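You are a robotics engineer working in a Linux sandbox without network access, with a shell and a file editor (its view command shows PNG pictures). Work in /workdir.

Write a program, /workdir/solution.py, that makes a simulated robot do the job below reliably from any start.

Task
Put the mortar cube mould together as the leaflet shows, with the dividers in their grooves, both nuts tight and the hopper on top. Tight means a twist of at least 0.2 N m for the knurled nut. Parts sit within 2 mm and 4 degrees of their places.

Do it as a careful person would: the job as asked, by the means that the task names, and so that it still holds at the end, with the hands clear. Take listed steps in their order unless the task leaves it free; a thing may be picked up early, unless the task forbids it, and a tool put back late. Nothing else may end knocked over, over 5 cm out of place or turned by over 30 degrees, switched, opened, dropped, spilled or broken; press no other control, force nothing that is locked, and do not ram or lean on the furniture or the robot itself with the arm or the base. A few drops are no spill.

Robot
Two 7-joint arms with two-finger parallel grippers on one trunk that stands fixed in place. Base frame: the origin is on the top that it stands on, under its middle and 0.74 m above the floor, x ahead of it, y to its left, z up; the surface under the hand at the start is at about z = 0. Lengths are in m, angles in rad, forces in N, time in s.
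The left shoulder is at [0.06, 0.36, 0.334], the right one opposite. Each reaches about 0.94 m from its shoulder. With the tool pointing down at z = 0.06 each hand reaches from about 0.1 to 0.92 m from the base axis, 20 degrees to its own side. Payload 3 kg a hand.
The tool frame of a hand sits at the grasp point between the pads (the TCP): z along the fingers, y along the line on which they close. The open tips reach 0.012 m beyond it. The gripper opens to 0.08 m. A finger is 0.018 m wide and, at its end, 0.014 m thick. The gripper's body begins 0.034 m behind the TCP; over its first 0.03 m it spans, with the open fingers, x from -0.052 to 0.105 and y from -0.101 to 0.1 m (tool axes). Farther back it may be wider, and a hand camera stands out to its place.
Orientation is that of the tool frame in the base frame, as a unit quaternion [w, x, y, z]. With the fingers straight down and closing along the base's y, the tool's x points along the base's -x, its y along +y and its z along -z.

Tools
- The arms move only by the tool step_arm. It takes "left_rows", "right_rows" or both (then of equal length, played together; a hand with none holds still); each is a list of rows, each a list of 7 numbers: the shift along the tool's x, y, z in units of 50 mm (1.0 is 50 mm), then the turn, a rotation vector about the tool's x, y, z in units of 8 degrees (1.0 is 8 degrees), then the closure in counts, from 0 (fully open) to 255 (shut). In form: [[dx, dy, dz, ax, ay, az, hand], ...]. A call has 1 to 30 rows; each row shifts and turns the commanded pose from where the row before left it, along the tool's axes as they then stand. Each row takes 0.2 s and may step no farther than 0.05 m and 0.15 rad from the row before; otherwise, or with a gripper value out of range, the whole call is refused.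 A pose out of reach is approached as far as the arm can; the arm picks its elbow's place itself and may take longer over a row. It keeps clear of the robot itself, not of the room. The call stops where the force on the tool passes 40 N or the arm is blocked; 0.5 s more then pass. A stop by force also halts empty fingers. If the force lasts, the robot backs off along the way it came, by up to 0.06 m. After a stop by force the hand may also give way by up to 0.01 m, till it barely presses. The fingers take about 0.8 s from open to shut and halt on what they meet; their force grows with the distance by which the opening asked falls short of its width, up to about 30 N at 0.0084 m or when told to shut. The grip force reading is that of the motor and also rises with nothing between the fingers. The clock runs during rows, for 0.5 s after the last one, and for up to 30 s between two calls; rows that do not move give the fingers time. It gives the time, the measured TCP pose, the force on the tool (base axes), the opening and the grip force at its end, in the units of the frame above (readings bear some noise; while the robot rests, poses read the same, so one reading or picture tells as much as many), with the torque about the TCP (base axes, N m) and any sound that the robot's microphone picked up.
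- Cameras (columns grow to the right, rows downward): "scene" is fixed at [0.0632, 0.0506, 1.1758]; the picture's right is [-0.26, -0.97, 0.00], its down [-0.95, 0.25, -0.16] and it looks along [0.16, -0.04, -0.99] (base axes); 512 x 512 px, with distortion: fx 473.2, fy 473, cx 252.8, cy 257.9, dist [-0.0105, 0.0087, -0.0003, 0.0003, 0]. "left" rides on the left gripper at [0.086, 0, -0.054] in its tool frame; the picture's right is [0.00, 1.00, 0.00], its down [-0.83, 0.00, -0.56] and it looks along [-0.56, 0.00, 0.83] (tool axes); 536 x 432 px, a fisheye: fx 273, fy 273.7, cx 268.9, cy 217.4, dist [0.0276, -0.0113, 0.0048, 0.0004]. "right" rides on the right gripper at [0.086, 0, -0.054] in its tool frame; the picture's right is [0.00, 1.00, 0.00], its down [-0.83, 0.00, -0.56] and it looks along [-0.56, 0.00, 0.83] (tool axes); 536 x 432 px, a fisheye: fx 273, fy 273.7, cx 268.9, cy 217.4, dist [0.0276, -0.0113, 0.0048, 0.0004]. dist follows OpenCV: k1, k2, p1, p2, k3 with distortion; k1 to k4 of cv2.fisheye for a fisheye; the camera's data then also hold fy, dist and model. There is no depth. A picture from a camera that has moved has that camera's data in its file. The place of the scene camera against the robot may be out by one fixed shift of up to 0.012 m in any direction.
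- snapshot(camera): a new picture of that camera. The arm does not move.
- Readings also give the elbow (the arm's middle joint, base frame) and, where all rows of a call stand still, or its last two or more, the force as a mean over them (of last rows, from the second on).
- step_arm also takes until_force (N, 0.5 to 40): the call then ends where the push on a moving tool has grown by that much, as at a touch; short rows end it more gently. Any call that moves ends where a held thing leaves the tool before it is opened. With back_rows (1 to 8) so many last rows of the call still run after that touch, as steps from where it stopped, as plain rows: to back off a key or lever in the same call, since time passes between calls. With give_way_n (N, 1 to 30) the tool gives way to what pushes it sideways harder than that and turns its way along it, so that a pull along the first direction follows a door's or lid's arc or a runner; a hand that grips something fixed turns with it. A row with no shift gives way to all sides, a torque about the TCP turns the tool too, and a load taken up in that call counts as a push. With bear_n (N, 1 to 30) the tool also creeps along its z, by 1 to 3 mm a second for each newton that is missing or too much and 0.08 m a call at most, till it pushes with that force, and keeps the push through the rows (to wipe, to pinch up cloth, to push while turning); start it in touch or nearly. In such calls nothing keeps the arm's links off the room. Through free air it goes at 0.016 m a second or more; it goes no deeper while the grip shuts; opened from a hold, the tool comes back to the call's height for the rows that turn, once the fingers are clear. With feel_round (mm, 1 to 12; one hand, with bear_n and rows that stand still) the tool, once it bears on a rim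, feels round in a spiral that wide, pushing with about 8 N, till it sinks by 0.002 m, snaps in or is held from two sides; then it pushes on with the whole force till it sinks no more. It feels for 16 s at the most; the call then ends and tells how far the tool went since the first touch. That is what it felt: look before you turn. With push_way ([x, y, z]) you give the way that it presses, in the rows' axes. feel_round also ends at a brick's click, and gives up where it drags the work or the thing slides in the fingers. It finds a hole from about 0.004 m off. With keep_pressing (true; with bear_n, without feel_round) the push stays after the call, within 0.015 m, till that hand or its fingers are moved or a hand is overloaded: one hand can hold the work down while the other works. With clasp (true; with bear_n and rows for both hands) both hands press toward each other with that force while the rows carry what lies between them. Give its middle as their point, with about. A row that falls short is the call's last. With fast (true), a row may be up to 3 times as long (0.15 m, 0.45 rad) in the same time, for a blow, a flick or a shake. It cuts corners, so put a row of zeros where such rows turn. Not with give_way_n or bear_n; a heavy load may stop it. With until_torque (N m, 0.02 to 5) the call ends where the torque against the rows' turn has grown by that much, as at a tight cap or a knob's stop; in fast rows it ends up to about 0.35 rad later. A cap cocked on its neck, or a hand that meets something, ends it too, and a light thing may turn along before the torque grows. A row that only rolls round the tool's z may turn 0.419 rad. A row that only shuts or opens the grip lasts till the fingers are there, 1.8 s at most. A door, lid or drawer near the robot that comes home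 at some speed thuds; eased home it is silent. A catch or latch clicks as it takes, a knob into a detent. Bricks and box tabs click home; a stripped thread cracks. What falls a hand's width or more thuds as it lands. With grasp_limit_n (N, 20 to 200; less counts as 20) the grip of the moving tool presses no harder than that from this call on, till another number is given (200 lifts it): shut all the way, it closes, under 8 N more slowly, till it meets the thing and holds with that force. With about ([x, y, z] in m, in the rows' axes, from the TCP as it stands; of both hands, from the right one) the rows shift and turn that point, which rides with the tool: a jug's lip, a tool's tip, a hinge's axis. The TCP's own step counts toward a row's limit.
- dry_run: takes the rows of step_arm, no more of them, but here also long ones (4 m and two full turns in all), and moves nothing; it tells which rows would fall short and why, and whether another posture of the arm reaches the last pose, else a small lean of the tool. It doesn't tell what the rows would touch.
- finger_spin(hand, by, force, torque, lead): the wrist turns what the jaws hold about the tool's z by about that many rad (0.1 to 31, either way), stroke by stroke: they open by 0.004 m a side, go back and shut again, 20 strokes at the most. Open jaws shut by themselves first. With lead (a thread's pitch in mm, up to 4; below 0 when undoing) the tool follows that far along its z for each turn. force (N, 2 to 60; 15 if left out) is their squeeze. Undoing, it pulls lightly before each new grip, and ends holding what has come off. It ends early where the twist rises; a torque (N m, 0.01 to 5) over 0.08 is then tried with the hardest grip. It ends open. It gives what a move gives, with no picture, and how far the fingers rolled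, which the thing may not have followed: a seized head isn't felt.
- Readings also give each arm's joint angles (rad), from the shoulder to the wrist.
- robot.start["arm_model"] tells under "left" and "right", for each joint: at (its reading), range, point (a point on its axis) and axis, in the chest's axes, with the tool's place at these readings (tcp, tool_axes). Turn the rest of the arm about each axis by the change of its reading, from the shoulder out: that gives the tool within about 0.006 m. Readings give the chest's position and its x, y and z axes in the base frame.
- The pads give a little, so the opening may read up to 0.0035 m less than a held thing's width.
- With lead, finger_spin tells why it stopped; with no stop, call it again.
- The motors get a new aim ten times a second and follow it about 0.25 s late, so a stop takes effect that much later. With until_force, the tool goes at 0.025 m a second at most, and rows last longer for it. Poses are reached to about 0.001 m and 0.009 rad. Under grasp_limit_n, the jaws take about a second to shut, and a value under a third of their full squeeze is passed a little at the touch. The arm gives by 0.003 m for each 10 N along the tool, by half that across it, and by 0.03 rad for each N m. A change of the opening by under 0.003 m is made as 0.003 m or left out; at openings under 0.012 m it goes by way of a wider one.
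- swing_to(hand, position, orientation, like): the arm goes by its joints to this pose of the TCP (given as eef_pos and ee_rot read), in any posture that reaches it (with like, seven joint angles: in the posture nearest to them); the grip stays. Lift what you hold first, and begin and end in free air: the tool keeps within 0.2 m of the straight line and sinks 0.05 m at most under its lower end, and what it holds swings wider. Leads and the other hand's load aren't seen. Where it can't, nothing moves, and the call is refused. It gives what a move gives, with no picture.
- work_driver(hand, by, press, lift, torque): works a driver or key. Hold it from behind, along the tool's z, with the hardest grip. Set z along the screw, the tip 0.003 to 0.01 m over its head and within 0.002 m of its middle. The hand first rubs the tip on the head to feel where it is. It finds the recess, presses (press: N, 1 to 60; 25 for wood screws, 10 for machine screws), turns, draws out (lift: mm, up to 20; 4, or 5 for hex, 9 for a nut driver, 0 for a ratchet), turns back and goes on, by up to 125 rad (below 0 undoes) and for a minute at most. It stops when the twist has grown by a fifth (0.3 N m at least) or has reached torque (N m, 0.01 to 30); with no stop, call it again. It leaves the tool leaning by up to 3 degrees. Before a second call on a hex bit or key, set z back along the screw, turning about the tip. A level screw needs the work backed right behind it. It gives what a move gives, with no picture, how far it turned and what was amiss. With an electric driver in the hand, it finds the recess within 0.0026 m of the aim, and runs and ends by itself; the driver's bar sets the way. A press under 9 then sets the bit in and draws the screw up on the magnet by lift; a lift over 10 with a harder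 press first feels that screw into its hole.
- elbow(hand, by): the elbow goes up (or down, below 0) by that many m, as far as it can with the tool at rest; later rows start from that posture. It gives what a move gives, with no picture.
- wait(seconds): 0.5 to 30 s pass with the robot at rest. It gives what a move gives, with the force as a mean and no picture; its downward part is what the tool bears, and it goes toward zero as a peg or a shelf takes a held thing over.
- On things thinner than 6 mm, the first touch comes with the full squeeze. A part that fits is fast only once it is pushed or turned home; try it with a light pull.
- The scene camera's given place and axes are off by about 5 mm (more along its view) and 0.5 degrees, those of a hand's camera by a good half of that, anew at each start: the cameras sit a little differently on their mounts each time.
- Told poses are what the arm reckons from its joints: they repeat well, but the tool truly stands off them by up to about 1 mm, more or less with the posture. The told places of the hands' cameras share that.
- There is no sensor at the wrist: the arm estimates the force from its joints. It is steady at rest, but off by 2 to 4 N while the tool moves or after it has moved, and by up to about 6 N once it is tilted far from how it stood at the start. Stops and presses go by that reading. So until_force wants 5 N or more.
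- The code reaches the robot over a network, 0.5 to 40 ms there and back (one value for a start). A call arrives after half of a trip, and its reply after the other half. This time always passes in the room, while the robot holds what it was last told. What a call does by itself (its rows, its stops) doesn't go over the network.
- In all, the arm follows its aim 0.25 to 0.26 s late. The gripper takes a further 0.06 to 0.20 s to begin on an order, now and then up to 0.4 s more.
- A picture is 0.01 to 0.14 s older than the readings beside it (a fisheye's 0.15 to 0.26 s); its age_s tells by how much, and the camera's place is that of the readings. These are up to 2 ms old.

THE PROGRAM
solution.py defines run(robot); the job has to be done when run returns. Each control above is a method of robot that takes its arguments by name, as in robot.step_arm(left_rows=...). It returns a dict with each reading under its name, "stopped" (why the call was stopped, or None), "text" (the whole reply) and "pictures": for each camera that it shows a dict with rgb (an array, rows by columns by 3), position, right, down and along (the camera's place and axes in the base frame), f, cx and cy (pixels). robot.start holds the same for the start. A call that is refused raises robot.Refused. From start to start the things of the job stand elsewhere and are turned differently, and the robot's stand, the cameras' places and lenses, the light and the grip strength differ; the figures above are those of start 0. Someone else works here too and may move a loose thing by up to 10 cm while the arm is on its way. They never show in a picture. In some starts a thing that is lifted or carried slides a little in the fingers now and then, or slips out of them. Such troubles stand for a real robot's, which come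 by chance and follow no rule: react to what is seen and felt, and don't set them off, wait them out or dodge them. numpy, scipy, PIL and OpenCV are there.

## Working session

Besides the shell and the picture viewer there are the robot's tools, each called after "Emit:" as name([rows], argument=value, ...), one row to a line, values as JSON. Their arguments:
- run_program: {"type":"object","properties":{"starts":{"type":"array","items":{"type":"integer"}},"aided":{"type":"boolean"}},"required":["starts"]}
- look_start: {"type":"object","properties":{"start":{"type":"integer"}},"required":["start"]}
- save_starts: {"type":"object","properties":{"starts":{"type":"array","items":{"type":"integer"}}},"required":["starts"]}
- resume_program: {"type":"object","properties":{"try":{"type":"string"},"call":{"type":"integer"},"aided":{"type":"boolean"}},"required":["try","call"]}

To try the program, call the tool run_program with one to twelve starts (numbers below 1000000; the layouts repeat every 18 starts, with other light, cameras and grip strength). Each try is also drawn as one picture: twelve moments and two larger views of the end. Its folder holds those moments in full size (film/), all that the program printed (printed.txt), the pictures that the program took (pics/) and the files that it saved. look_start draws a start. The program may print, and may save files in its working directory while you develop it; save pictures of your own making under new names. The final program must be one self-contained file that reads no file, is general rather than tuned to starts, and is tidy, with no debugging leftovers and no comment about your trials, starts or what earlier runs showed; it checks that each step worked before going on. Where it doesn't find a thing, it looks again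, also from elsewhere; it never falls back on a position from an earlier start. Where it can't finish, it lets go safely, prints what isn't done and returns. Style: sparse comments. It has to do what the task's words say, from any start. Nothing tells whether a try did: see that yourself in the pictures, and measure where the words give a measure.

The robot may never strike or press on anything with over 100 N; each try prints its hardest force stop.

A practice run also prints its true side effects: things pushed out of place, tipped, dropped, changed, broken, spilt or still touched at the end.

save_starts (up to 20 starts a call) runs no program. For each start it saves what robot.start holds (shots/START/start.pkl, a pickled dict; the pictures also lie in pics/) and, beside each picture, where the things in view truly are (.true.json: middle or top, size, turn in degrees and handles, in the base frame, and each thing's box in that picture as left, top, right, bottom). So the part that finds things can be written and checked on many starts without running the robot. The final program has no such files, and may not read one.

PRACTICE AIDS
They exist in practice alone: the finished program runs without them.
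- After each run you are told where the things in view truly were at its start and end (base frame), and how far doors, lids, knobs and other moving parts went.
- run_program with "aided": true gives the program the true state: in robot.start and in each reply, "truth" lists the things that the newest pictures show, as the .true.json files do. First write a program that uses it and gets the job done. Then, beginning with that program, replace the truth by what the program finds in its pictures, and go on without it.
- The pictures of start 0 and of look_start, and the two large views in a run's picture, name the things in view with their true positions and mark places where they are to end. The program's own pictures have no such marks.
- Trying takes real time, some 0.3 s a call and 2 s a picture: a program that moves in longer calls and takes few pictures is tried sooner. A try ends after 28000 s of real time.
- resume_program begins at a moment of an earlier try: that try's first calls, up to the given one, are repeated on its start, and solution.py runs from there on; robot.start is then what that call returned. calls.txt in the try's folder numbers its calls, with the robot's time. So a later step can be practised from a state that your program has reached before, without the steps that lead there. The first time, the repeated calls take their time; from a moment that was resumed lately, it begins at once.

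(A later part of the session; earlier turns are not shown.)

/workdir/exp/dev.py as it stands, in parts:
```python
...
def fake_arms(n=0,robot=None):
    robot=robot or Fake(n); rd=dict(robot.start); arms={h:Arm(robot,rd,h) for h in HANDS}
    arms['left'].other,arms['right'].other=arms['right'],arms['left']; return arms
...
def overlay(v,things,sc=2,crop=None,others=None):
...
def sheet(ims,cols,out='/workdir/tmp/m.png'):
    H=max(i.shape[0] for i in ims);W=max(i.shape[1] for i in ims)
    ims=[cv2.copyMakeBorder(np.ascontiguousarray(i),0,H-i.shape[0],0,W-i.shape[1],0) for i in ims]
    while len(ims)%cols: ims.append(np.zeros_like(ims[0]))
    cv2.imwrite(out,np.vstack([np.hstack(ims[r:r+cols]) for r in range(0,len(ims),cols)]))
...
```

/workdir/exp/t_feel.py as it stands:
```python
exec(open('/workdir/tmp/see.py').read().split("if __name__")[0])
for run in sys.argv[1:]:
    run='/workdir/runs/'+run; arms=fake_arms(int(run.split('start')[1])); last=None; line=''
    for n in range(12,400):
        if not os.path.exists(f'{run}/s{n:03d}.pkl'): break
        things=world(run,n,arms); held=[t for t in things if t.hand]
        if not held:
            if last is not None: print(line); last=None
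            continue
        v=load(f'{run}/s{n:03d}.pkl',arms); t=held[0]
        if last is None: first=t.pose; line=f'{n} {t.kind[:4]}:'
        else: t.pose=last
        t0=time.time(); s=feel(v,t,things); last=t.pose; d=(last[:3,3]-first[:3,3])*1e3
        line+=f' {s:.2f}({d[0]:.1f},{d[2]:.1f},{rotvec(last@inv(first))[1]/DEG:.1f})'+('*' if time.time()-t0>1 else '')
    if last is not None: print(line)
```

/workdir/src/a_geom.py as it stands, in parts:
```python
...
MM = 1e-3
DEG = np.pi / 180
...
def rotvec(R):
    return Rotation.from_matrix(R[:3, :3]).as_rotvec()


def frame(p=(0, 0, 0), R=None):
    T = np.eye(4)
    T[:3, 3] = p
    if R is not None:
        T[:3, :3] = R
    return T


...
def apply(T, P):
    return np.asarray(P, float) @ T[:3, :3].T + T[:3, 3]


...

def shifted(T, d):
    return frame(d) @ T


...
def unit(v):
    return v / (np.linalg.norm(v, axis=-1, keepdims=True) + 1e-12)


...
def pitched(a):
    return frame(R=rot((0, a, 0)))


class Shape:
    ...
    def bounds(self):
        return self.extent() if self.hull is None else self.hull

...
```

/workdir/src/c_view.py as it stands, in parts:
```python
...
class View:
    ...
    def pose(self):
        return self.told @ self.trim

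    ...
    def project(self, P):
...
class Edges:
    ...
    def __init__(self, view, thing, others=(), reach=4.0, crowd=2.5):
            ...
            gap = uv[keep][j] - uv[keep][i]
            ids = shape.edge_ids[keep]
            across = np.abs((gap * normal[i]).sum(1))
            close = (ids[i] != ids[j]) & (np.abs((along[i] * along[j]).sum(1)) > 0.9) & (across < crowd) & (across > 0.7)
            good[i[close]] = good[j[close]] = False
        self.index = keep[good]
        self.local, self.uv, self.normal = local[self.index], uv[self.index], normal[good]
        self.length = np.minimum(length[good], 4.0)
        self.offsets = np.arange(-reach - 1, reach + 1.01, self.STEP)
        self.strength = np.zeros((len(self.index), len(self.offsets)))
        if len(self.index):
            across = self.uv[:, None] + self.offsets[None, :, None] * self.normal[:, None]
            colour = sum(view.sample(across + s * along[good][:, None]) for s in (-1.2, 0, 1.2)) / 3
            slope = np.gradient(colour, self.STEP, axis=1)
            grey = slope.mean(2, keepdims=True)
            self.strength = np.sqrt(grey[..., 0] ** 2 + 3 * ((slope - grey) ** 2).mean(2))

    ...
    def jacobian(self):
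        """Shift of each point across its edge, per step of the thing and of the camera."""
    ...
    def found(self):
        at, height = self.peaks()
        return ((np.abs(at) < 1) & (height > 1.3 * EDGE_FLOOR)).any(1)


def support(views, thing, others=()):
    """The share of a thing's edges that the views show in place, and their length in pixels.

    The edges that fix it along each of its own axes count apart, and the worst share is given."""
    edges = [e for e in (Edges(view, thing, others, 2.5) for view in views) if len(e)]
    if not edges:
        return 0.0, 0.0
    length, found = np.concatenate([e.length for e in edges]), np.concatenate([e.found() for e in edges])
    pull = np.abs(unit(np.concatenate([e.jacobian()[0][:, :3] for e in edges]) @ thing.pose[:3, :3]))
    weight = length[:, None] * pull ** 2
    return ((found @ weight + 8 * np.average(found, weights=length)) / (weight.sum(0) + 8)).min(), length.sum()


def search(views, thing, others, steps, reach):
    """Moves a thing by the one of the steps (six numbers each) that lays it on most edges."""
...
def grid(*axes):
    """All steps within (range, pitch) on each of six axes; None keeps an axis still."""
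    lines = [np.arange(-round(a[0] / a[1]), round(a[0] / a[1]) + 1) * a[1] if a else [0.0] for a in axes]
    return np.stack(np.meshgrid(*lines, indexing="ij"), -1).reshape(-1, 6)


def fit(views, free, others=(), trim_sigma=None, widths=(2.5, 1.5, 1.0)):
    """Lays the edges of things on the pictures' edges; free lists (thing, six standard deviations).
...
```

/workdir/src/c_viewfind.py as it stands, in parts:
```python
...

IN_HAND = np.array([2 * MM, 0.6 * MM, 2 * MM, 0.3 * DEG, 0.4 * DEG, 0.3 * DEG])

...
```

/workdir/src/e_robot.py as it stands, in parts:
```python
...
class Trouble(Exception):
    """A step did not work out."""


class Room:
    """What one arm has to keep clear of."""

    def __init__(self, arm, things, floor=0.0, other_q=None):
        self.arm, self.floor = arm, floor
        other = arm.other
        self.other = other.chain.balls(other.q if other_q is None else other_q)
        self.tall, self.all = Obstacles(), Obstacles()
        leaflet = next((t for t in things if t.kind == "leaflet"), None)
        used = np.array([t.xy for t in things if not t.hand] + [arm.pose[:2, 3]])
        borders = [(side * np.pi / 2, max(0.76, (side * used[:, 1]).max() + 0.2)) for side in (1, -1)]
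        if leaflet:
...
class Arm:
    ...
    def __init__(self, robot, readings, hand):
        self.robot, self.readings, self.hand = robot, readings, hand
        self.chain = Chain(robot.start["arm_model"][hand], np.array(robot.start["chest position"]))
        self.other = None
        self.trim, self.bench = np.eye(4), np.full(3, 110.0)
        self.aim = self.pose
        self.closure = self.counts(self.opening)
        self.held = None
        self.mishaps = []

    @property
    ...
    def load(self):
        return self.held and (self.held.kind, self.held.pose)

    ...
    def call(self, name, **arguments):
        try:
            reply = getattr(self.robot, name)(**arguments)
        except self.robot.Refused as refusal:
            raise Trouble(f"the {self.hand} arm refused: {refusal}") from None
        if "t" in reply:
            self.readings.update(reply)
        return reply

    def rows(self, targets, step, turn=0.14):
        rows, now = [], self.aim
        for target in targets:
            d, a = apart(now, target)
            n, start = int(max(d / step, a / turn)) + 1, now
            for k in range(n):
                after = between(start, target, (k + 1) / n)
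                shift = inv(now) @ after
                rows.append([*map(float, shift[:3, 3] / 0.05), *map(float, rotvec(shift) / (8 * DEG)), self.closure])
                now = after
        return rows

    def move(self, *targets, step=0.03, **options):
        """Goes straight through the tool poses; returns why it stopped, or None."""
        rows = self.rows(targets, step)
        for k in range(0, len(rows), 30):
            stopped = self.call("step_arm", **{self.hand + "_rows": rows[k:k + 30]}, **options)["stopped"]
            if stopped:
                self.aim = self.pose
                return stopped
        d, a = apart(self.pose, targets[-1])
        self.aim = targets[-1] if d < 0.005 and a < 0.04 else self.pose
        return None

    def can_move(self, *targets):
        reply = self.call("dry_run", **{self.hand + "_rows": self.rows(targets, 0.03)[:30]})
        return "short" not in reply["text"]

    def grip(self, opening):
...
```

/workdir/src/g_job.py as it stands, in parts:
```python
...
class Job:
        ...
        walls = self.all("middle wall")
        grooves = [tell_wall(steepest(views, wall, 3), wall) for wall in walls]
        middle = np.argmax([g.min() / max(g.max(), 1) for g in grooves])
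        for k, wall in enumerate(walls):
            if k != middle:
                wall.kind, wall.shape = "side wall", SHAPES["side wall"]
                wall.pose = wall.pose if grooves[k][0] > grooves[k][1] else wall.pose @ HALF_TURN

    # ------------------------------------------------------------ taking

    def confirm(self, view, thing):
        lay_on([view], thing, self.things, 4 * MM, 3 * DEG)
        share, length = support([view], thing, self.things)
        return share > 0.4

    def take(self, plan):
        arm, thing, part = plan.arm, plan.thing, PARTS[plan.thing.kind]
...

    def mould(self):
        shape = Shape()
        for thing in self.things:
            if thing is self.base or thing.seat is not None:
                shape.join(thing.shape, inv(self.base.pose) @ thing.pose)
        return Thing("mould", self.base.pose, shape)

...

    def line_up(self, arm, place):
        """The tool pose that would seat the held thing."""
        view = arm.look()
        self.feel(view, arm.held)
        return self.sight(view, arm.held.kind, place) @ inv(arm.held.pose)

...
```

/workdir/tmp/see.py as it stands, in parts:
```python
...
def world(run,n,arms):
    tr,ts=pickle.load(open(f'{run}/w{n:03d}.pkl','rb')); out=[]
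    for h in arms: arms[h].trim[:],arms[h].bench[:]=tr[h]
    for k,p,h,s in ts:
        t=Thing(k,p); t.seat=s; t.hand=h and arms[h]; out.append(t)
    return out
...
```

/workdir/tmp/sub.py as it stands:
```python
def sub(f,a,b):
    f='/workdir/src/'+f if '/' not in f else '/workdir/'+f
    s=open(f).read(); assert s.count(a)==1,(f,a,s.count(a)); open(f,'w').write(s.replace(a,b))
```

```bash
cd /workdir && cut -c1-300 runs/012_start21/log.txt | head -46 | grep -v "^truth\|^# sight\|^snap"; cat exp/t_plan.py | head -20; cat tmp/see.py
```

```text
c1 656s wait l n=0 seconds=0.5 p=[459.9 -52.0 89.6] F=[1.3 -1.0 -0.5] Tz=-0.38 w=0.0408
level [-98.0 -0.0 70.0][0.0 0.0 0.0] tool [1.0 -0.3 88.8][-6.1 179.2 0.4] q [-0.09 0.73 0.90 2.06 -0.85 0.78 -3.24]
c3 659s step_arm l n=11  p=[460.1 -51.2 89.0] F=[0.3 1.1 -0.3] Tz=-0.16 w=0.0408
c4 660s wait l n=0 seconds=0.5 p=[460.0 -51.5 88.9] F=[0.4 1.1 0.0] Tz=-0.23 w=0.0408
level [-98.0 -0.0 69.6][0.0 0.0 0.0] tool [1.4 -0.3 89.0][151.9 96.5 0.2] q [0.62 0.47 0.18 2.13 -0.15 0.56 0.52]
c6 661s step_arm l n=1  p=[460.3 -52.6 83.8] F=[0.4 1.3 0.3] Tz=-0.16 w=0.0408
c7 662s step_arm l n=1  p=[460.1 -52.8 83.8] F=[0.1 0.4 0.5] Tz=-0.14 w=0.0257
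c8 664s step_arm l n=9 until_torque=0.4 p=[459.3 -52.1 83.6] F=[-1.5 4.5 1.0] Tz=-0.3 w=0.0257
c9 666s wait l n=0 seconds=0.5 p=[459.3 -52.1 83.6] F=[-1.5 4.1 0.7] Tz=-0.28 w=0.0257
c10 667s step_arm l n=1  p=[459.3 -52.1 83.6] F=[0.2 -0.1 0.9] Tz=-0.26 w=0.0396
c11 668s wait l n=0 seconds=0.5 p=[459.2 -52.1 83.5] F=[0.2 -0.1 0.9] Tz=-0.26 w=0.0396
level [-98.0 -0.1 69.4][0.0 0.0 0.0] tool [1.4 0.7 82.7][-58.5 169.5 0.1] q [-0.01 0.69 0.81 2.07 -0.78 0.73 -2.68]
c13 670s step_arm l n=9  p=[460.4 -52.9 83.6] F=[2.1 -0.5 0.9] Tz=-0.38 w=0.0396
c14 671s step_arm l n=1  p=[459.6 -52.5 83.7] F=[1.1 1.3 1.6] Tz=-0.23 w=0.0257
c15 673s step_arm l n=9 until_torque=0.4 p=[459.8 -52.5 83.6] F=[0.7 2.5 -0.4] Tz=-0.27 w=0.0257
c16 674s wait l n=0 seconds=0.5 p=[459.9 -52.5 83.6] F=[0.6 1.4 -0.5] Tz=-0.26 w=0.0257
c17 676s step_arm l n=1  p=[459.9 -52.5 83.5] F=[0.5 1.2 -0.6] Tz=-0.24 w=0.0396
c18 676s wait l n=0 seconds=0.5 p=[459.8 -52.5 83.6] F=[0.5 1.2 -0.5] Tz=-0.24 w=0.0396
level [-98.0 -0.0 68.8][0.0 0.0 0.0] tool [0.9 -0.1 82.7][-59.4 169.3 0.2] q [-0.01 0.69 0.81 2.07 -0.78 0.73 -2.67]
c20 679s step_arm l n=9  p=[459.8 -52.7 83.5] F=[0.6 0.2 -0.8] Tz=-0.2 w=0.0396
c21 680s step_arm l n=1  p=[460.0 -52.7 83.6] F=[0.9 0.8 -1.0] Tz=-0.22 w=0.0259
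c22 682s step_arm l n=9 until_torque=0.4 p=[459.6 -52.2 83.5] F=[0.0 2.6 2.1] Tz=-0.35 w=0.0257
c23 683s wait l n=0 seconds=0.5 p=[459.6 -52.2 83.5] F=[-0.3 2.9 1.8] Tz=-0.36 w=0.0257
c24 684s step_arm l n=1  p=[459.8 -53.3 83.4] F=[0.3 -0.7 1.4] Tz=-0.31 w=0.0398
c25 686s wait l n=0 seconds=0.5 p=[459.9 -53.1 83.4] F=[0.4 -0.7 1.4] Tz=-0.31 w=0.0398
level [-98.0 -0.1 68.3][0.0 0.0 0.0] tool [0.5 -0.2 82.5][-59.2 169.5 0.1] q [-0.02 0.69 0.82 2.07 -0.78 0.73 -2.67]
c27 688s step_arm l n=9  p=[460.0 -52.9 83.6] F=[0.5 -0.7 -0.5] Tz=-0.15 w=0.0398
c28 757s finger_spin l n=0 by=31 lead=1 torque=0.3 p=[460.1 -51.8 83.8] F=[0.6 0.6 0.5] Tz=-0.36 w=0.0412 | fingers rolled: 20.071 / strokes: 7
c29 758s wait l n=0 seconds=0.5 p=[460.1 -51.8 83.9] F=[0.6 0.7 0.4] Tz=-0.36 w=0.0412
level [-98.0 0.0 65.5][0.0 0.0 0.0] tool [1.1 -0.5 83.2][9.4 179.2 -0.1] q [-0.11 0.77 0.92 2.06 -0.90 0.79 -3.38]
['stopped', 'text', 't', 'chest position', 'chest axes', 'fingers rolled', 'strokes', 'truth', 'pictures']
c31 759s step_arm l n=5  p=[460.8 -51.0 83.9] F=[0.8 -1.4 1.4] Tz=-0.2 w=0.0412
c32 760s wait l n=0 seconds=0.5 p=[460.5 -51.2 83.8] F=[0.6 -0.9 1.2] Tz=-0.2 w=0.0412
exec(open('/workdir/exp/dev.py').read())
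def scene(n):
    tr,ts=pickle.load(open(f'/workdir/tmp/scene{n}.pkl','rb')); T=truth_of(n); out=[]
    for k,p in ts:
        t=Thing(k,p)
        if 'wall' in k:
            u=min(T,key=lambda u:np.hypot(*(u.xy-t.xy))); t=Thing(u.kind,p)
        out.append(t)
    return out
if __name__=='__main__':
  for n in map(int,sys.argv[1:]):
    arms=fake_arms(n); things=scene(n); base=[t for t in things if t.kind=='base'][0]; t0=time.time(); line=f'{n}:'
    for a in arms.values():
        a.readings[a.hand+'_joint angles']=list(PARK); a.readings[a.hand+'_eef_pos']=list(a.chain.tools(PARK)[0][:3,3])
    for kind,seats in STEPS:
        P=PARTS[kind]; line+=f' | {kind[:3]}'
        for s in seats:
            best=(np.inf,)
            for t in [t for t in things if t.kind==kind and t.seat is None]:
                rooms={h:Room(a,[u for u in things if u is not t]) for h,a in arms.items()}
# see.py run scale cols n n n ... : snapshots with the world model laid over
exec(open('/workdir/exp/dev.py').read())
def world(run,n,arms):
    tr,ts=pickle.load(open(f'{run}/w{n:03d}.pkl','rb')); out=[]
    for h in arms: arms[h].trim[:],arms[h].bench[:]=tr[h]
    for k,p,h,s in ts:
        t=Thing(k,p); t.seat=s; t.hand=h and arms[h]; out.append(t)
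    return out
if __name__=='__main__':
    run=glob.glob('/workdir/runs/'+sys.argv[1])[0]; arms=fake_arms(int(run.split('start')[1])); ims=[]
    for n in map(int,sys.argv[4:]):
        things=world(run,n,arms); v=load(f'{run}/s{n:03d}.pkl',arms)
        ims.append(overlay(v,[t for t in things if not t.hand or t.hand.hand==v.hand],float(sys.argv[2])))
    sheet(ims,int(sys.argv[3]))
```

```bash
cd /workdir
cat > tmp/ed1.py <<'E'
exec(open('tmp/sub.py').read())
sub('a_geom.py','''def shifted(T, d):''','''def six(T):
    return np.r_[T[:3, 3], rotvec(T)]


def shifted(T, d):''')
s=open('src/c_viewfind.py').read()
s=s[:s.index('IN_HAND =')]+'''IN_HAND = np.array([1 * MM, 0.6 * MM, 0.6 * MM, 0.3 * DEG, 0.5 * DEG, 0.3 * DEG])


def feel(view, thing, others):
    """Finds how a held thing lies in the fingers, where it may have slid down or swung; returns the support."""
    sigma = IN_HAND * (1, 1, 1, 6 if thing.kind == "hopper" else 1, 1, 1)
    size = np.abs(thing.shape.bounds()).max()
    slides = np.concatenate([np.outer(np.arange(1.5, 16, 0.3) * MM, np.r_[way, 0, 0, 0])
                             for way in (unit(-view.tool[2, :3] * (1, 0, 1)), (0, 0, 1))])
    wide = grid((4 * MM, 0.3 * MM), None, (4.5 * MM, 0.3 * MM), None, (3 * DEG, max(0.4 * DEG, 0.3 * MM / size)), None)
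    trials = [(thing.pose, None, 0), (thing.pose, slides, 0.1)]
    trials += [(frame((0, 0, slide * MM)) @ pitched(swing * DEG) @ thing.pose, wide, 0.22)
               for swing in (2, -2, 6, -6, 11, -11, 17, -17, 24, -24) for slide in (2, 9)]
    best = (-1, None, 0)
    for thing.pose, steps, doubt in trials:
        if best[0] > 0.82 - doubt:
            break
        if steps is not None:
            search([view], thing, others, steps, 50 if steps is slides else 26)
        fit([view], [(thing, sigma)], others)
        share = support([view], thing, others)[0]
        best = max(best, (share - doubt, thing.pose, share), key=lambda trial: trial[0])
    thing.pose = best[1]
    return best[2]
'''
open('src/c_viewfind.py','w').write(s)
E
python tmp/ed1.py; export OMP_NUM_THREADS=1; python exp/t_feel.py 010_start22 010_start23 2>&1 | cut -c1-420
```

```text
19 midd: 0.74(-0.0,-0.2,0.0) 0.87(0.7,4.7,0.3) 0.83(0.8,4.5,0.4) 0.85(0.6,4.5,0.4) 0.66(0.8,4.3,0.4)
28 side: 0.97(1.9,-1.3,-0.1) 0.75(2.0,-1.6,-0.3) 0.73(2.0,-1.2,-0.3) 0.72(2.5,-1.3,-0.2) 0.81(2.3,-1.5,-0.4)
37 side: 0.62(0.3,-0.4,0.1) 0.67(0.0,-0.8,0.2) 0.77(0.3,-0.9,0.2) 0.75(0.1,-1.0,0.2) 0.82(0.1,-1.2,0.1)
46 divi: 0.84(0.0,0.1,-0.1) 0.85(0.1,4.8,0.9) 0.89(0.2,4.8,0.7) 0.82(0.1,4.8,0.6) 0.78(0.0,4.9,0.5) 0.78(-0.0,4.9,0.4) 0.75(-0.0,5.0,0.3) 0.81(-0.1,5.0,0.3) 0.84(-0.5,4.9,0.3) 0.84(-0.5,4.9,0.2) 0.86(-0.4,4.9,0.3) 0.78(-0.1,4.9,0.3) 0.70(-1.3,5.6,0.5) 0.79(-1.0,5.5,0.5) 0.79(-0.6,5.5,0.5)
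19 midd: 0.93(0.0,-0.3,-0.1) 0.91(-0.1,-0.5,-0.2) 0.90(-0.2,-0.5,-0.3) 0.88(-0.3,-0.6,-0.3) 0.72(-0.1,-0.9,-0.3)
28 side: 0.80(-0.2,-0.3,0.0) 0.91(-0.7,-0.2,0.1) 0.93(-0.7,-0.0,0.1) 0.92(-0.8,0.1,0.1) 0.88(-0.5,-0.1,0.1)
37 side: 0.93(0.1,-0.4,0.1) 0.55(0.0,-0.5,-0.1)* 0.62(-0.2,-0.7,-0.1) 0.74(0.1,-0.8,-0.2) 0.79(-0.4,-1.0,-0.3)
46 divi: 0.84(-0.3,0.1,0.0) 0.90(-0.0,0.1,0.1) 0.75(-0.2,0.0,0.1) 0.84(-0.3,-0.0,-0.1) 0.68(-0.1,-0.0,-0.2)
55 divi: 0.66(-0.0,-0.0,-0.1) 0.76(-0.0,0.0,0.1) 0.79(-0.0,0.1,0.3) 0.82(0.1,0.4,0.4) 0.85(-0.3,0.4,0.6) 0.77(-0.2,0.5,0.7) 0.80(-0.4,0.6,0.7) 0.78(-0.2,0.7,0.7) 0.74(-0.4,0.6,0.7) 0.77(-0.3,0.6,0.8) 0.82(-1.9,0.6,-7.4)
70 divi: 0.84(0.0,0.1,0.2) 0.83(0.2,0.2,0.4) 0.82(0.7,-0.3,0.9) 0.94(0.8,-0.3,0.7) 0.73(0.9,-0.5,0.6)
79 divi: 0.86(-0.1,0.1,0.0) 0.85(-0.0,0.1,-0.2) 0.77(-0.1,0.1,-0.4) 0.85(-0.3,0.1,-0.5) 0.90(-0.5,0.1,-0.4)
88 divi: 0.82(-0.2,-0.1,0.0) 0.78(-0.7,-0.3,-0.1) 0.76(-0.7,-0.4,-0.2) 0.76(-0.7,-0.5,-0.2) 0.76(-0.6,-0.4,-0.2)
97 divi: 0.72(-0.1,0.1,-0.0) 0.81(0.1,0.2,-0.0) 0.72(0.0,0.3,-0.1) 0.69(-0.2,0.2,-0.1) 0.71(-0.5,-0.0,-0.0)
106 divi: 0.70(0.0,0.1,0.1) 0.64(-0.3,-0.3,0.1) 0.70(0.2,-0.1,0.0) 0.69(-0.2,-0.3,0.0) 0.87(3.1,-2.1,-0.5)
115 divi: 0.85(-0.1,-0.1,0.0) 0.68(-0.0,-0.1,0.0) 0.76(-0.1,0.1,0.0) 0.72(-0.5,0.0,0.1) 0.66(-0.3,0.1,0.2) 0.70(-0.4,0.2,0.2) 0.72(0.4,0.4,-0.0) 0.84(3.5,-2.5,-0.2) 0.53(3.4,-2.6,-0.1) 0.56(3.4,-2.6,-0.2) 0.96(4.0,-2.3,-0.3)
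130 clam: 0.62(1.2,-0.8,0.1) 0.85(1.1,-1.0,-0.2) 0.85(0.9,-1.2,-0.1) 0.82(1.4,-1.1,-0.1) 0.89(1.4,-1.1,0.1)
139 clam: 0.90(0.1,-0.7,-0.1) 0.82(0.2,-0.0,0.0) 0.83(0.3,-0.4,0.1) 0.96(0.4,-0.4,0.1) 0.95(0.6,-0.3,0.5)
```

```bash
cd /workdir && cat > tmp/d1.py <<'E'
exec(open('/workdir/tmp/see.py').read().split("if __name__")[0])
run='/workdir/runs/010_start23'; arms=fake_arms(23); ims=[]
for n in (118,122,113):
    things=world(run,n,arms); t=[t for t in things if t.hand][0]; v=load(f'{run}/s{n:03d}.pkl',arms); p0=t.pose
    c=v.project(apply(v.tool@t.pose,[(0,0,.03)]))[0]; crop=(c[0]-50,c[1]-75,c[0]+50,c[1]+85)
    ims.append(overlay(v,[],4,crop))
    fit([v],[(t,IN_HAND)],things); ims.append(overlay(v,[t],4,crop,things)); print(n,support([v],t,things),six(t.pose)[:3]*1e3)
sheet(ims,6)
E
OMP_NUM_THREADS=1 python tmp/d1.py
```

```text
118 (np.float64(0.6508176683006265), np.float64(291.33264451230707)) [12.17  0.39 37.65]
122 (np.float64(0.43133167373047976), np.float64(287.57275785237005)) [12.8   0.4  36.94]Traceback (most recent call last):
  File "/workdir/tmp/d1.py", line 4, in <module>
    things=world(run,n,arms); t=[t for t in things if t.hand][0]; v=load(f'{run}/s{n:03d}.pkl',arms); p0=t.pose
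                                ~~~~~~~~~~~~~~~~~~~~~~~~~~~~~^^^
IndexError: list index out of range
```

View /workdir/tmp/m.png

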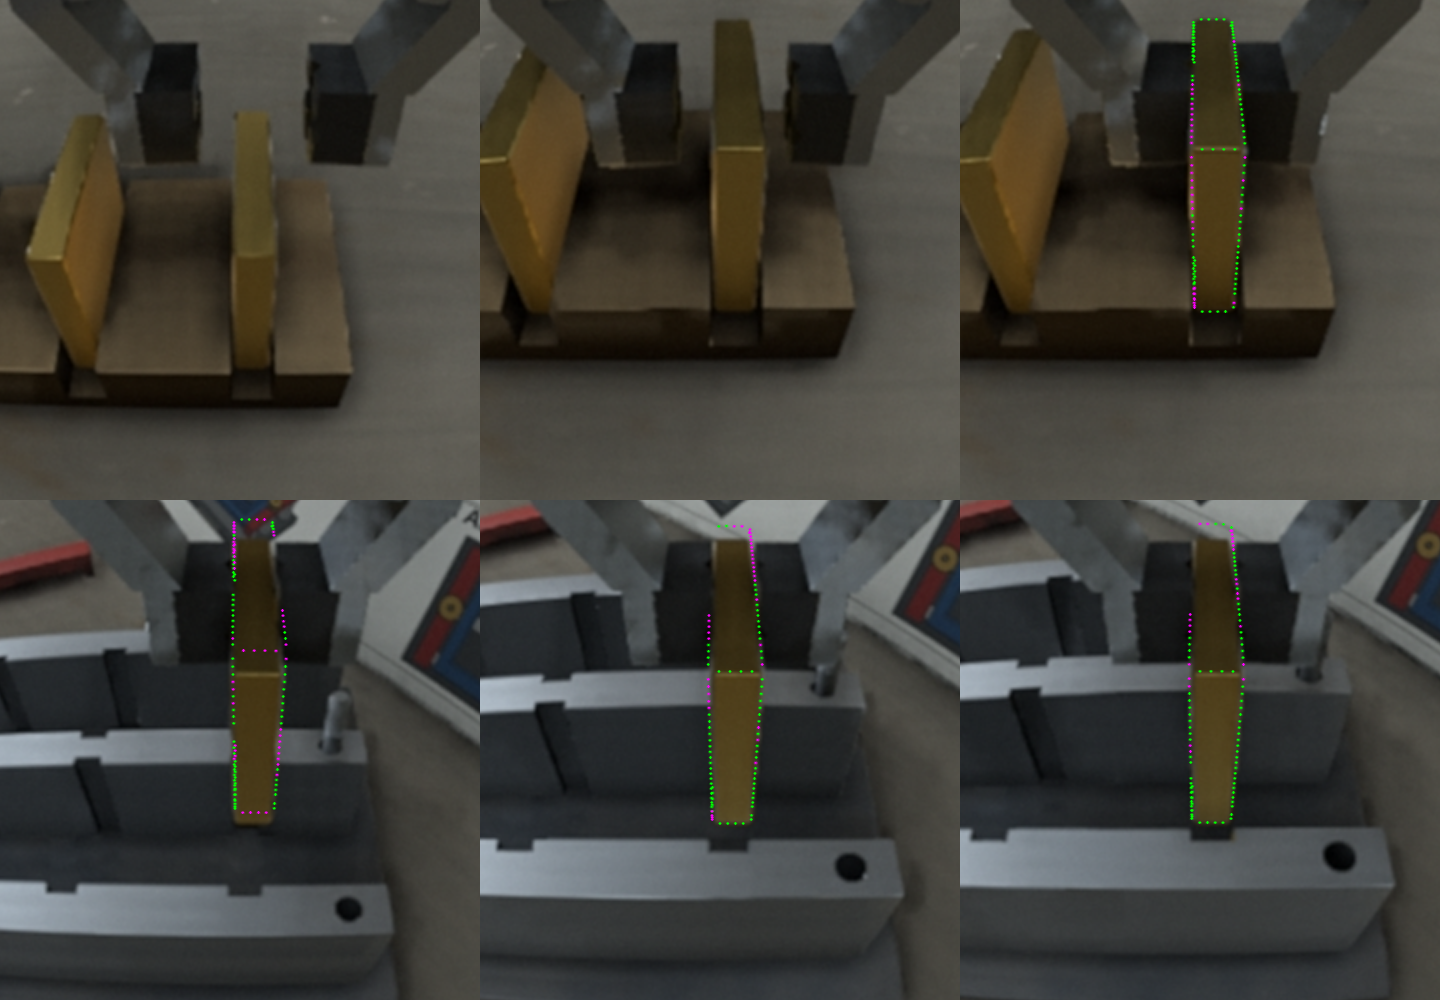

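```bash
cd /workdir && sed -i 's/(118,122,113)/(116,122,109)/' tmp/d1.py && OMP_NUM_THREADS=1 python tmp/d1.py
```

```text
116 (np.float64(0.6406563416353961), np.float64(294.6419140226309)) [13.52  0.2  36.41]
122 (np.float64(0.43133167373047976), np.float64(287.57275785237005)) [12.8   0.4  36.94]
109 (np.float64(0.4940750657280579), np.float64(315.9766211078403)) [ 6.69  0.15 36.32]
```

View /workdir/tmp/m.png

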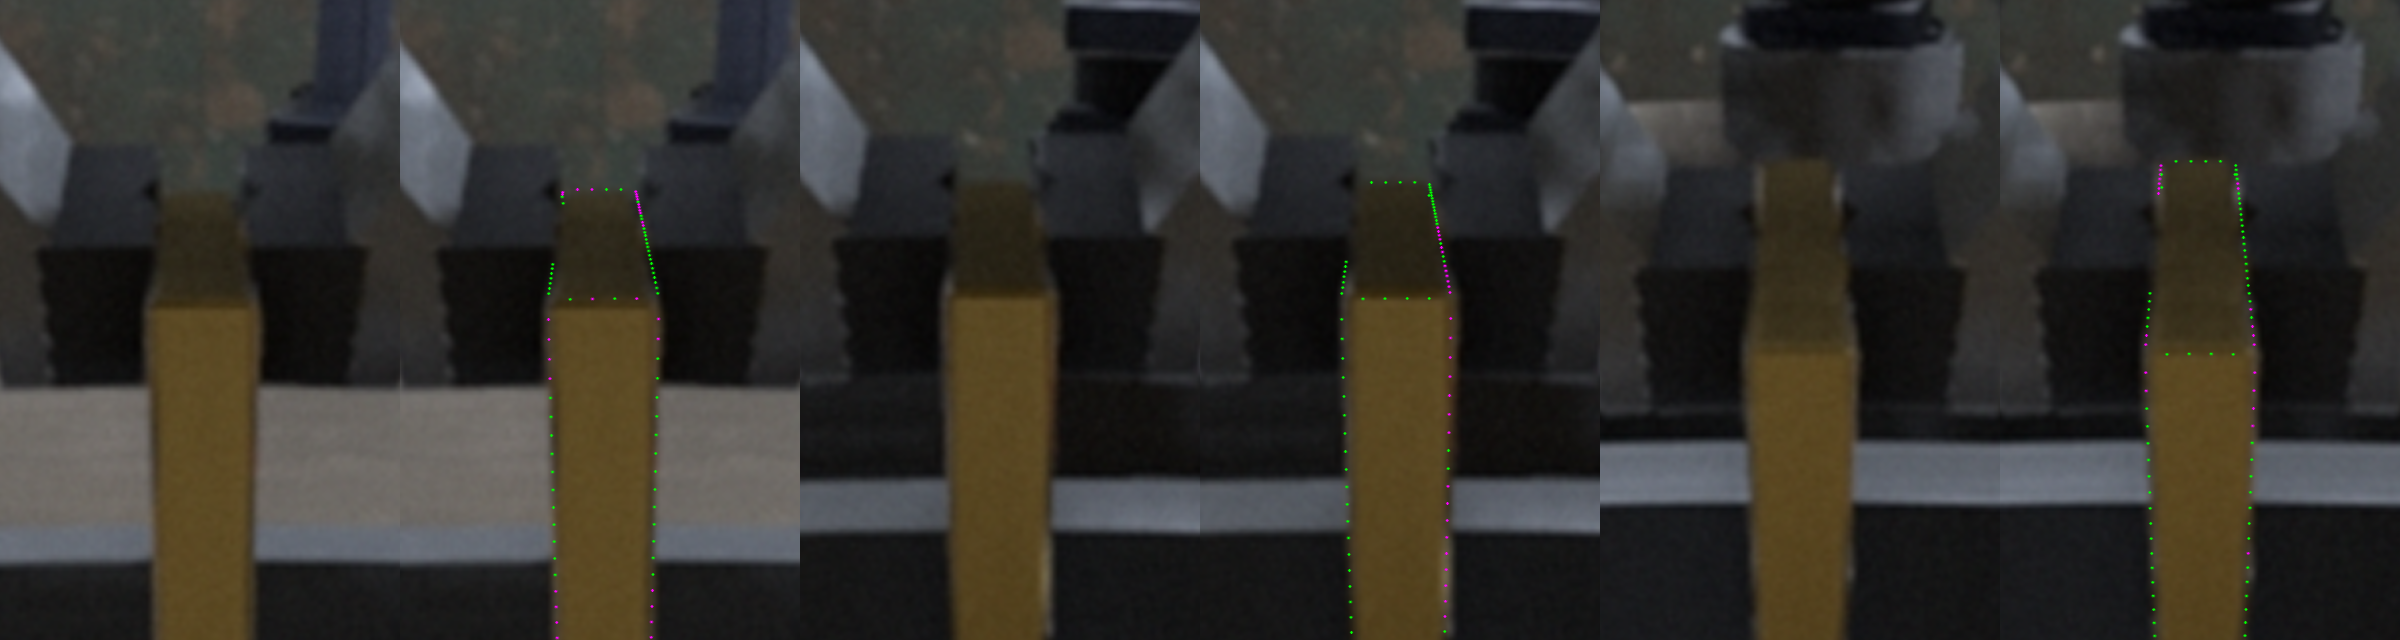

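```bash
cd /workdir && cat > tmp/ed1.py <<'E'
exec(open('tmp/sub.py').read())
sub('c_view.py','''        self.offsets = np.arange(-reach - 1''','''        self.leeway = np.clip(0.5 * MM * view.focal[0] / np.linalg.norm(P[self.index] - view.eye, axis=1), 1, 2)
        self.offsets = np.arange(-reach - 1''')
sub('c_view.py','''return ((np.abs(at) < 1) & (height''','''return ((np.abs(at) < self.leeway[:, None]) & (height''')
sub('c_view.py','''    The edges that fix it along each of its own axes count apart, and the worst share is given."""''','''    The edges that fix it along each axis on which it may have moved count apart, and the worst share is given."""''')
sub('c_view.py','''    pull = np.abs(unit(np.concatenate([e.jacobian()[0][:, :3] for e in edges]) @ thing.pose[:3, :3]))
    weight = length[:, None] * pull ** 2
''','''    pull = unit(np.concatenate([e.jacobian()[0][:, :3] for e in edges]))
    weight = length[:, None] * (pull[:, ::2] if thing.hand else pull @ thing.pose[:3, :3]) ** 2
''')
E
python tmp/ed1.py; export OMP_NUM_THREADS=1; python exp/t_feel.py 010_start22 010_start23 010_start21 010_start33 2>&1 | cut -c1-330
```

```text
19 midd: 0.83(-0.0,-0.2,0.0) 0.97(0.7,4.7,0.3) 0.90(0.8,4.5,0.4) 0.96(0.6,4.5,0.4) 0.83(0.8,4.3,0.4)
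28 side: 0.98(1.9,-1.3,-0.1) 0.96(2.0,-1.6,-0.3) 0.93(2.0,-1.2,-0.3) 0.92(2.5,-1.3,-0.2) 0.95(2.3,-1.5,-0.4)
37 side: 0.71(0.3,-0.4,0.1) 0.86(0.0,-0.8,0.2) 0.99(0.3,-0.9,0.2) 0.99(0.1,-1.0,0.2) 0.99(0.1,-1.2,0.1)
46 divi: 0.98(0.0,0.1,-0.1) 0.99(0.1,4.8,0.9) 0.99(0.2,4.8,0.7) 0.89(0.1,4.8,0.6) 0.81(0.0,4.9,0.5) 0.81(-0.0,4.9,0.4) 0.80(-0.0,5.0,0.3) 0.89(-0.1,5.0,0.3) 0.91(-0.5,4.9,0.3) 0.90(-0.5,4.9,0.2) 0.90(-0.4,4.9,0.3) 0.81(-0.1,4.9,0.3) 0.81(-1.3,5.6,0.5) 0.81(-1.0,5.5,0.5) 0.81(-0.6,5.5,0.5)
19 midd: 0.99(0.0,-0.3,-0.1) 0.99(-0.1,-0.5,-0.2) 0.91(-0.2,-0.5,-0.3) 0.90(-0.3,-0.6,-0.3) 0.88(-0.1,-0.9,-0.3)
28 side: 1.00(-0.2,-0.3,0.0) 1.00(-0.7,-0.2,0.1) 1.00(-0.7,-0.0,0.1) 1.00(-0.8,0.1,0.1) 0.96(-0.5,-0.1,0.1)
37 side: 0.99(0.1,-0.4,0.1) 0.99(0.0,-0.5,-0.1) 0.97(-0.2,-0.7,-0.1) 0.89(0.1,-0.8,-0.2) 0.99(-0.4,-1.0,-0.3)
46 divi: 0.97(-0.3,0.1,0.0) 0.99(-0.0,0.1,0.1) 0.97(-0.2,0.0,0.1) 0.96(-0.3,-0.0,-0.1) 0.90(-0.1,-0.0,-0.2)
55 divi: 0.93(-0.0,-0.0,-0.1) 0.98(-0.0,0.0,0.1) 0.97(-0.0,0.1,0.3) 0.97(0.1,0.4,0.4) 0.97(-0.3,0.4,0.6) 0.95(-0.2,0.5,0.7) 0.93(-0.4,0.6,0.7) 0.96(-0.2,0.7,0.7) 0.92(-0.4,0.6,0.7) 0.97(-0.3,0.6,0.8) 0.84(-2.2,0.8,-2.5)
70 divi: 0.97(0.0,0.1,0.2) 1.00(0.2,0.2,0.4) 0.88(0.7,-0.3,0.9) 0.99(0.8,-0.3,0.7) 0.89(0.9,-0.5,0.6)
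79 divi: 0.96(-0.1,0.1,0.0) 0.99(-0.0,0.1,-0.2) 0.97(-0.1,0.1,-0.4) 0.97(-0.3,0.1,-0.5) 0.99(-0.5,0.1,-0.4)
88 divi: 0.96(-0.2,-0.1,0.0) 0.99(-0.7,-0.3,-0.1) 0.96(-0.7,-0.4,-0.2) 0.97(-0.7,-0.5,-0.2) 0.79(-0.6,-0.4,-0.2)
97 divi: 0.79(-0.1,0.1,-0.0) 0.98(0.1,0.2,-0.0) 0.97(0.0,0.3,-0.1) 0.96(-0.2,0.2,-0.1) 0.97(-0.5,-0.0,-0.0)
106 divi: 0.95(0.0,0.1,0.1) 0.99(-0.3,-0.3,0.1) 0.96(0.2,-0.1,0.0) 0.98(-0.2,-0.3,0.0) 0.96(3.1,-2.1,-0.5)
115 divi: 0.95(-0.1,-0.1,0.0) 0.83(-0.0,-0.1,0.0) 0.84(-0.1,0.1,0.0) 0.99(-0.5,0.0,0.1) 0.98(-0.3,0.1,0.2) 0.98(-0.4,0.2,0.2) 0.90(0.4,0.4,-0.0) 0.99(3.5,-2.5,-0.2) 0.87(2.0,1.2,3.1) 0.71(2.2,1.2,3.1) 0.84(2.4,1.3,3.0)
130 clam: 0.91(1.2,-0.8,0.1) 0.99(1.1,-1.0,-0.2) 0.98(0.9,-1.2,-0.1) 0.98(1.4,-1.1,-0.1) 0.96(1.4,-1.1,0.1)
139 clam: 0.99(0.1,-0.7,-0.1) 0.94(0.2,-0.0,0.0) 0.96(0.3,-0.4,0.1) 0.99(0.4,-0.4,0.1) 0.96(0.6,-0.3,0.5)
19 midd: 0.98(0.1,0.1,-0.0) 0.96(0.1,-0.0,-0.0) 0.94(0.3,0.0,-0.1) 0.99(0.4,-0.0,-0.1) 0.91(0.1,0.2,-0.3)
28 side: 1.00(0.1,-0.2,0.0) 0.84(-0.3,-0.3,-0.1) 0.96(-0.3,-0.3,-0.1) 1.00(-0.4,-0.2,-0.2) 1.00(-0.4,-0.3,-0.2)
37 side: 0.99(-0.0,-0.1,-0.0) 0.99(-0.4,0.1,-0.1) 0.95(-0.4,0.1,-0.2) 0.98(-0.3,0.1,-0.3) 0.99(-0.5,0.2,-0.5)
46 divi: 0.98(-0.2,0.2,0.1) 1.00(-0.4,0.2,0.2) 0.99(-0.2,0.3,0.1) 1.00(-0.3,0.5,0.1) 0.99(-0.2,0.5,0.2) 0.99(-0.2,0.5,0.2) 0.87(-0.5,0.2,0.2)
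57 divi: 0.70(-0.1,0.1,0.0) 0.62(-0.1,0.1,-0.1) 0.73(-0.0,0.1,-0.1) 0.64(0.1,0.1,-0.1) 0.80(-0.1,-0.0,-0.1)
66 divi: 0.62(0.1,0.1,-0.1) 0.99(-0.2,0.1,-0.1) 1.00(-0.5,0.1,-0.1) 0.97(-0.6,0.1,-0.2) 0.97(-0.6,0.2,-0.1)
75 divi: 0.83(0.2,0.1,-0.0) 1.00(-0.1,1.4,0.1) 0.98(-0.3,1.2,0.1) 0.98(-0.4,1.1,0.2) 0.87(-0.4,1.1,0.2)
84 divi: 0.97(0.2,0.2,0.0) 0.90(-0.0,0.4,0.0) 0.98(0.0,0.5,-0.0) 0.96(-0.2,0.5,-0.0) 0.87(-0.3,0.5,-0.0)
93 divi: 0.88(-0.1,0.2,-0.0) 1.00(0.1,0.4,-0.0) 0.98(-0.1,0.5,-0.0) 0.97(-0.0,0.6,0.0) 1.00(-0.1,0.4,-0.1)
102 divi: 0.97(-0.1,0.2,0.1) 1.00(-0.3,0.2,0.2) 1.00(-0.3,0.4,0.3) 0.97(-0.2,0.5,0.3) 0.99(-0.1,0.6,0.4)
111 divi: 0.60(-0.1,-0.1,0.3) 0.89(-0.1,-0.1,0.3) 0.60(-0.3,-0.2,0.3) 0.60(-0.4,-0.2,0.2) 0.89(-0.6,-0.2,0.2)
120 clam: 0.98(0.1,-0.3,0.2) 1.00(-0.3,-0.1,0.1) 0.98(0.0,-0.1,0.2) 0.99(0.1,0.0,0.3) 0.93(-0.2,-0.1,0.4)
129 clam: 0.97(-0.1,-0.1,0.0) 0.90(0.2,-0.0,0.1) 0.90(-0.3,-0.2,0.2)
136 clam: 0.97(-0.1,0.0,0.1) 0.96(-0.3,0.3,0.3) 0.94(-0.2,-0.0,0.3) 0.99(-0.0,0.1,0.3) 0.95(0.0,-0.1,0.2)
19 midd: 1.00(-0.0,-0.2,-0.1) 1.00(0.1,-0.0,-0.2) 0.99(-0.2,0.0,-0.2) 0.99(-0.2,-0.2,-0.2) 1.00(0.0,-0.1,-0.1)
28 side: 1.00(-0.1,-0.1,-0.4) 1.00(-0.3,-0.2,-0.5) 0.99(0.1,-0.4,-0.5) 0.97(-0.4,-0.2,-0.5) 0.98(-0.3,-0.1,-0.8)
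37 side: 0.99(0.1,-0.2,-0.1) 0.93(-0.8,0.2,-0.6) 0.99(-0.8,0.0,-0.8)
44 side: 0.87(0.1,-0.1,0.0) 1.00(0.3,-0.3,-0.0) 0.96(0.3,-0.4,-0.0) 0.93(0.5,-0.5,-0.1) 0.86(0.6,-0.3,-0.2)
53 divi: 0.99(-0.3,0.1,0.1) 1.00(-0.2,-0.0,-0.0) 0.99(-0.1,0.0,0.2) 0.99(-0.1,0.0,0.3) 0.76(0.1,0.1,0.3)
62 divi: 0.76(0.3,0.1,-0.1) 0.61(0.3,0.2,-0.2) 0.63(0.1,0.2,-0.2) 0.93(-0.3,0.3,-0.1) 0.99(-0.4,0.1,-0.2)
71 divi: 0.99(-0.1,0.2,0.1) 1.00(-0.1,0.3,0.1) 0.98(-0.2,0.1,0.2) 0.99(0.1,0.2,0.2) 1.00(0.1,0.1,0.1)
80 divi: 0.97(-0.2,-0.0,0.1) 0.98(-0.7,0.4,0.7) 0.98(-0.8,0.5,0.7) 0.96(-0.8,0.5,0.7) 0.93(-4.5,0.6,-6.6)
89 divi: 0.95(0.0,0.2,0.1) 0.95(-0.1,0.2,0.2) 0.94(-0.1,0.3,0.4) 0.98(-0.1,0.4,0.6) 0.94(-0.1,0.3,0.6)
98 divi: 0.90(-0.0,0.2,0.0) 0.64(0.2,0.3,-0.0) 0.99(-0.2,0.2,-0.1) 0.97(-0.3,0.2,-0.2) 0.88(-0.1,0.2,-0.3)
107 divi: 0.93(-0.1,0.1,0.1) 0.90(-0.2,0.2,0.1) 0.98(-0.4,0.2,0.1) 0.99(-0.4,0.3,0.1) 0.95(-0.8,1.7,0.1)
116 divi: 0.96(-0.1,0.1,-0.1) 0.99(-0.3,0.1,-0.1) 0.99(-0.0,0.2,-0.1) 0.99(0.0,0.3,-0.2) 0.92(0.0,0.2,-0.2)
125 clam: 0.97(0.2,-0.2,0.2) 0.96(0.2,-0.2,-0.1) 0.99(-0.1,-0.4,-0.2) 0.99(-0.2,-0.4,-0.2) 0.83(-0.0,-0.1,-0.2)
134 clam: 1.00(0.0,-0.3,-0.1) 0.96(-0.1,0.3,-0.3) 0.96(-0.2,0.2,-0.4) 0.86(-0.2,0.1,-0.4) 0.95(0.1,-0.1,-0.3)
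```

```bash
cd /workdir && cat > tmp/ed1.py <<'E'
exec(open('tmp/sub.py').read())
sub('c_viewfind.py','slides, 0.1)]','slides, 0.12)]')
sub('c_viewfind.py','wide, 0.22)','wide, 0.32)')
sub('e_robot.py','''    """A step did not work out."""
''','''    """A step did not work out."""


class Slid(Trouble):
    """A held thing no longer lies in the fingers as it was planned."""


class Missing(Trouble):
    """A thing is not where it was."""

    def __init__(self, thing, why="is not where it was"):
        super().__init__(f"the {thing.kind} {why}")
        self.thing = thing
''')
sub('e_robot.py','''        self.mishaps = []
''','''        self.way_out, self.mishaps = [], []
''')
sub('e_robot.py','''        if "t" in reply:
            self.readings.update(reply)
        return reply
''','''        if "t" in reply:
            self.readings.update(reply)
            for arm in (self, self.other):
                if arm.held and (arm.opening < 1.2 * MM or arm is self and "left the tool" in str(reply["stopped"])):
                    arm.aim = arm.pose
                    raise Missing(arm.release(arm.pose @ arm.held.pose, astray=True), "slipped out of the fingers")
        return reply

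    def hold(self, thing, grip):
        thing.pose, thing.hand, self.held = grip, self, thing

    def release(self, pose, astray=False):
        thing, self.held = self.held, None
        thing.pose, thing.hand, thing.astray = pose, None, astray
        return thing
''')
sub('e_robot.py','''        """Goes straight through the tool poses; returns why it stopped, or None."""''','''        """Goes straight through the tool poses; returns why it did not arrive, or None."""''')
sub('e_robot.py','''        self.aim = targets[-1] if d < 0.005 and a < 0.04 else self.pose
        return None

    def can_move(self, *targets):
        reply = self.call("dry_run", **{self.hand + "_rows": self.rows(targets, 0.03)[:30]})
        return "short" not in reply["text"]
''','''        arrived = d < 0.005 and a < 0.04
        self.aim = targets[-1] if arrived else self.pose
        return None if arrived else "it fell short"

    def approach(self, *targets):
        """Goes gently through poses at which nothing should be touched."""
        if self.move(*targets, until_force=9) and self.move(targets[-1], until_force=9):
            raise Trouble(f"the {self.hand} hand met something on its way")

    def back_out(self):
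        way = [T for T in self.way_out if T[2, 3] > self.pose[2, 3] - 0.003]
        self.way_out = []
        if way:
            self.move(frame((*self.aim[:2, 3], way[0][2, 3]), self.aim[:3, :3]), *way[1:])
''')
E
python tmp/ed1.py
python - <<'E'
s=open('/workdir/src/g_job.py').read()
a=s.index('    # ------------------------------------------------------------ taking')
b=s.index('    def mould(self):')
c=s.index('    def line_up(')
head,mid=s[:a],s[b:c]
open('/workdir/tmp/head.txt','w').write(head); open('/workdir/tmp/mid.txt','w').write(mid)
E
```

```text
(no output)
```

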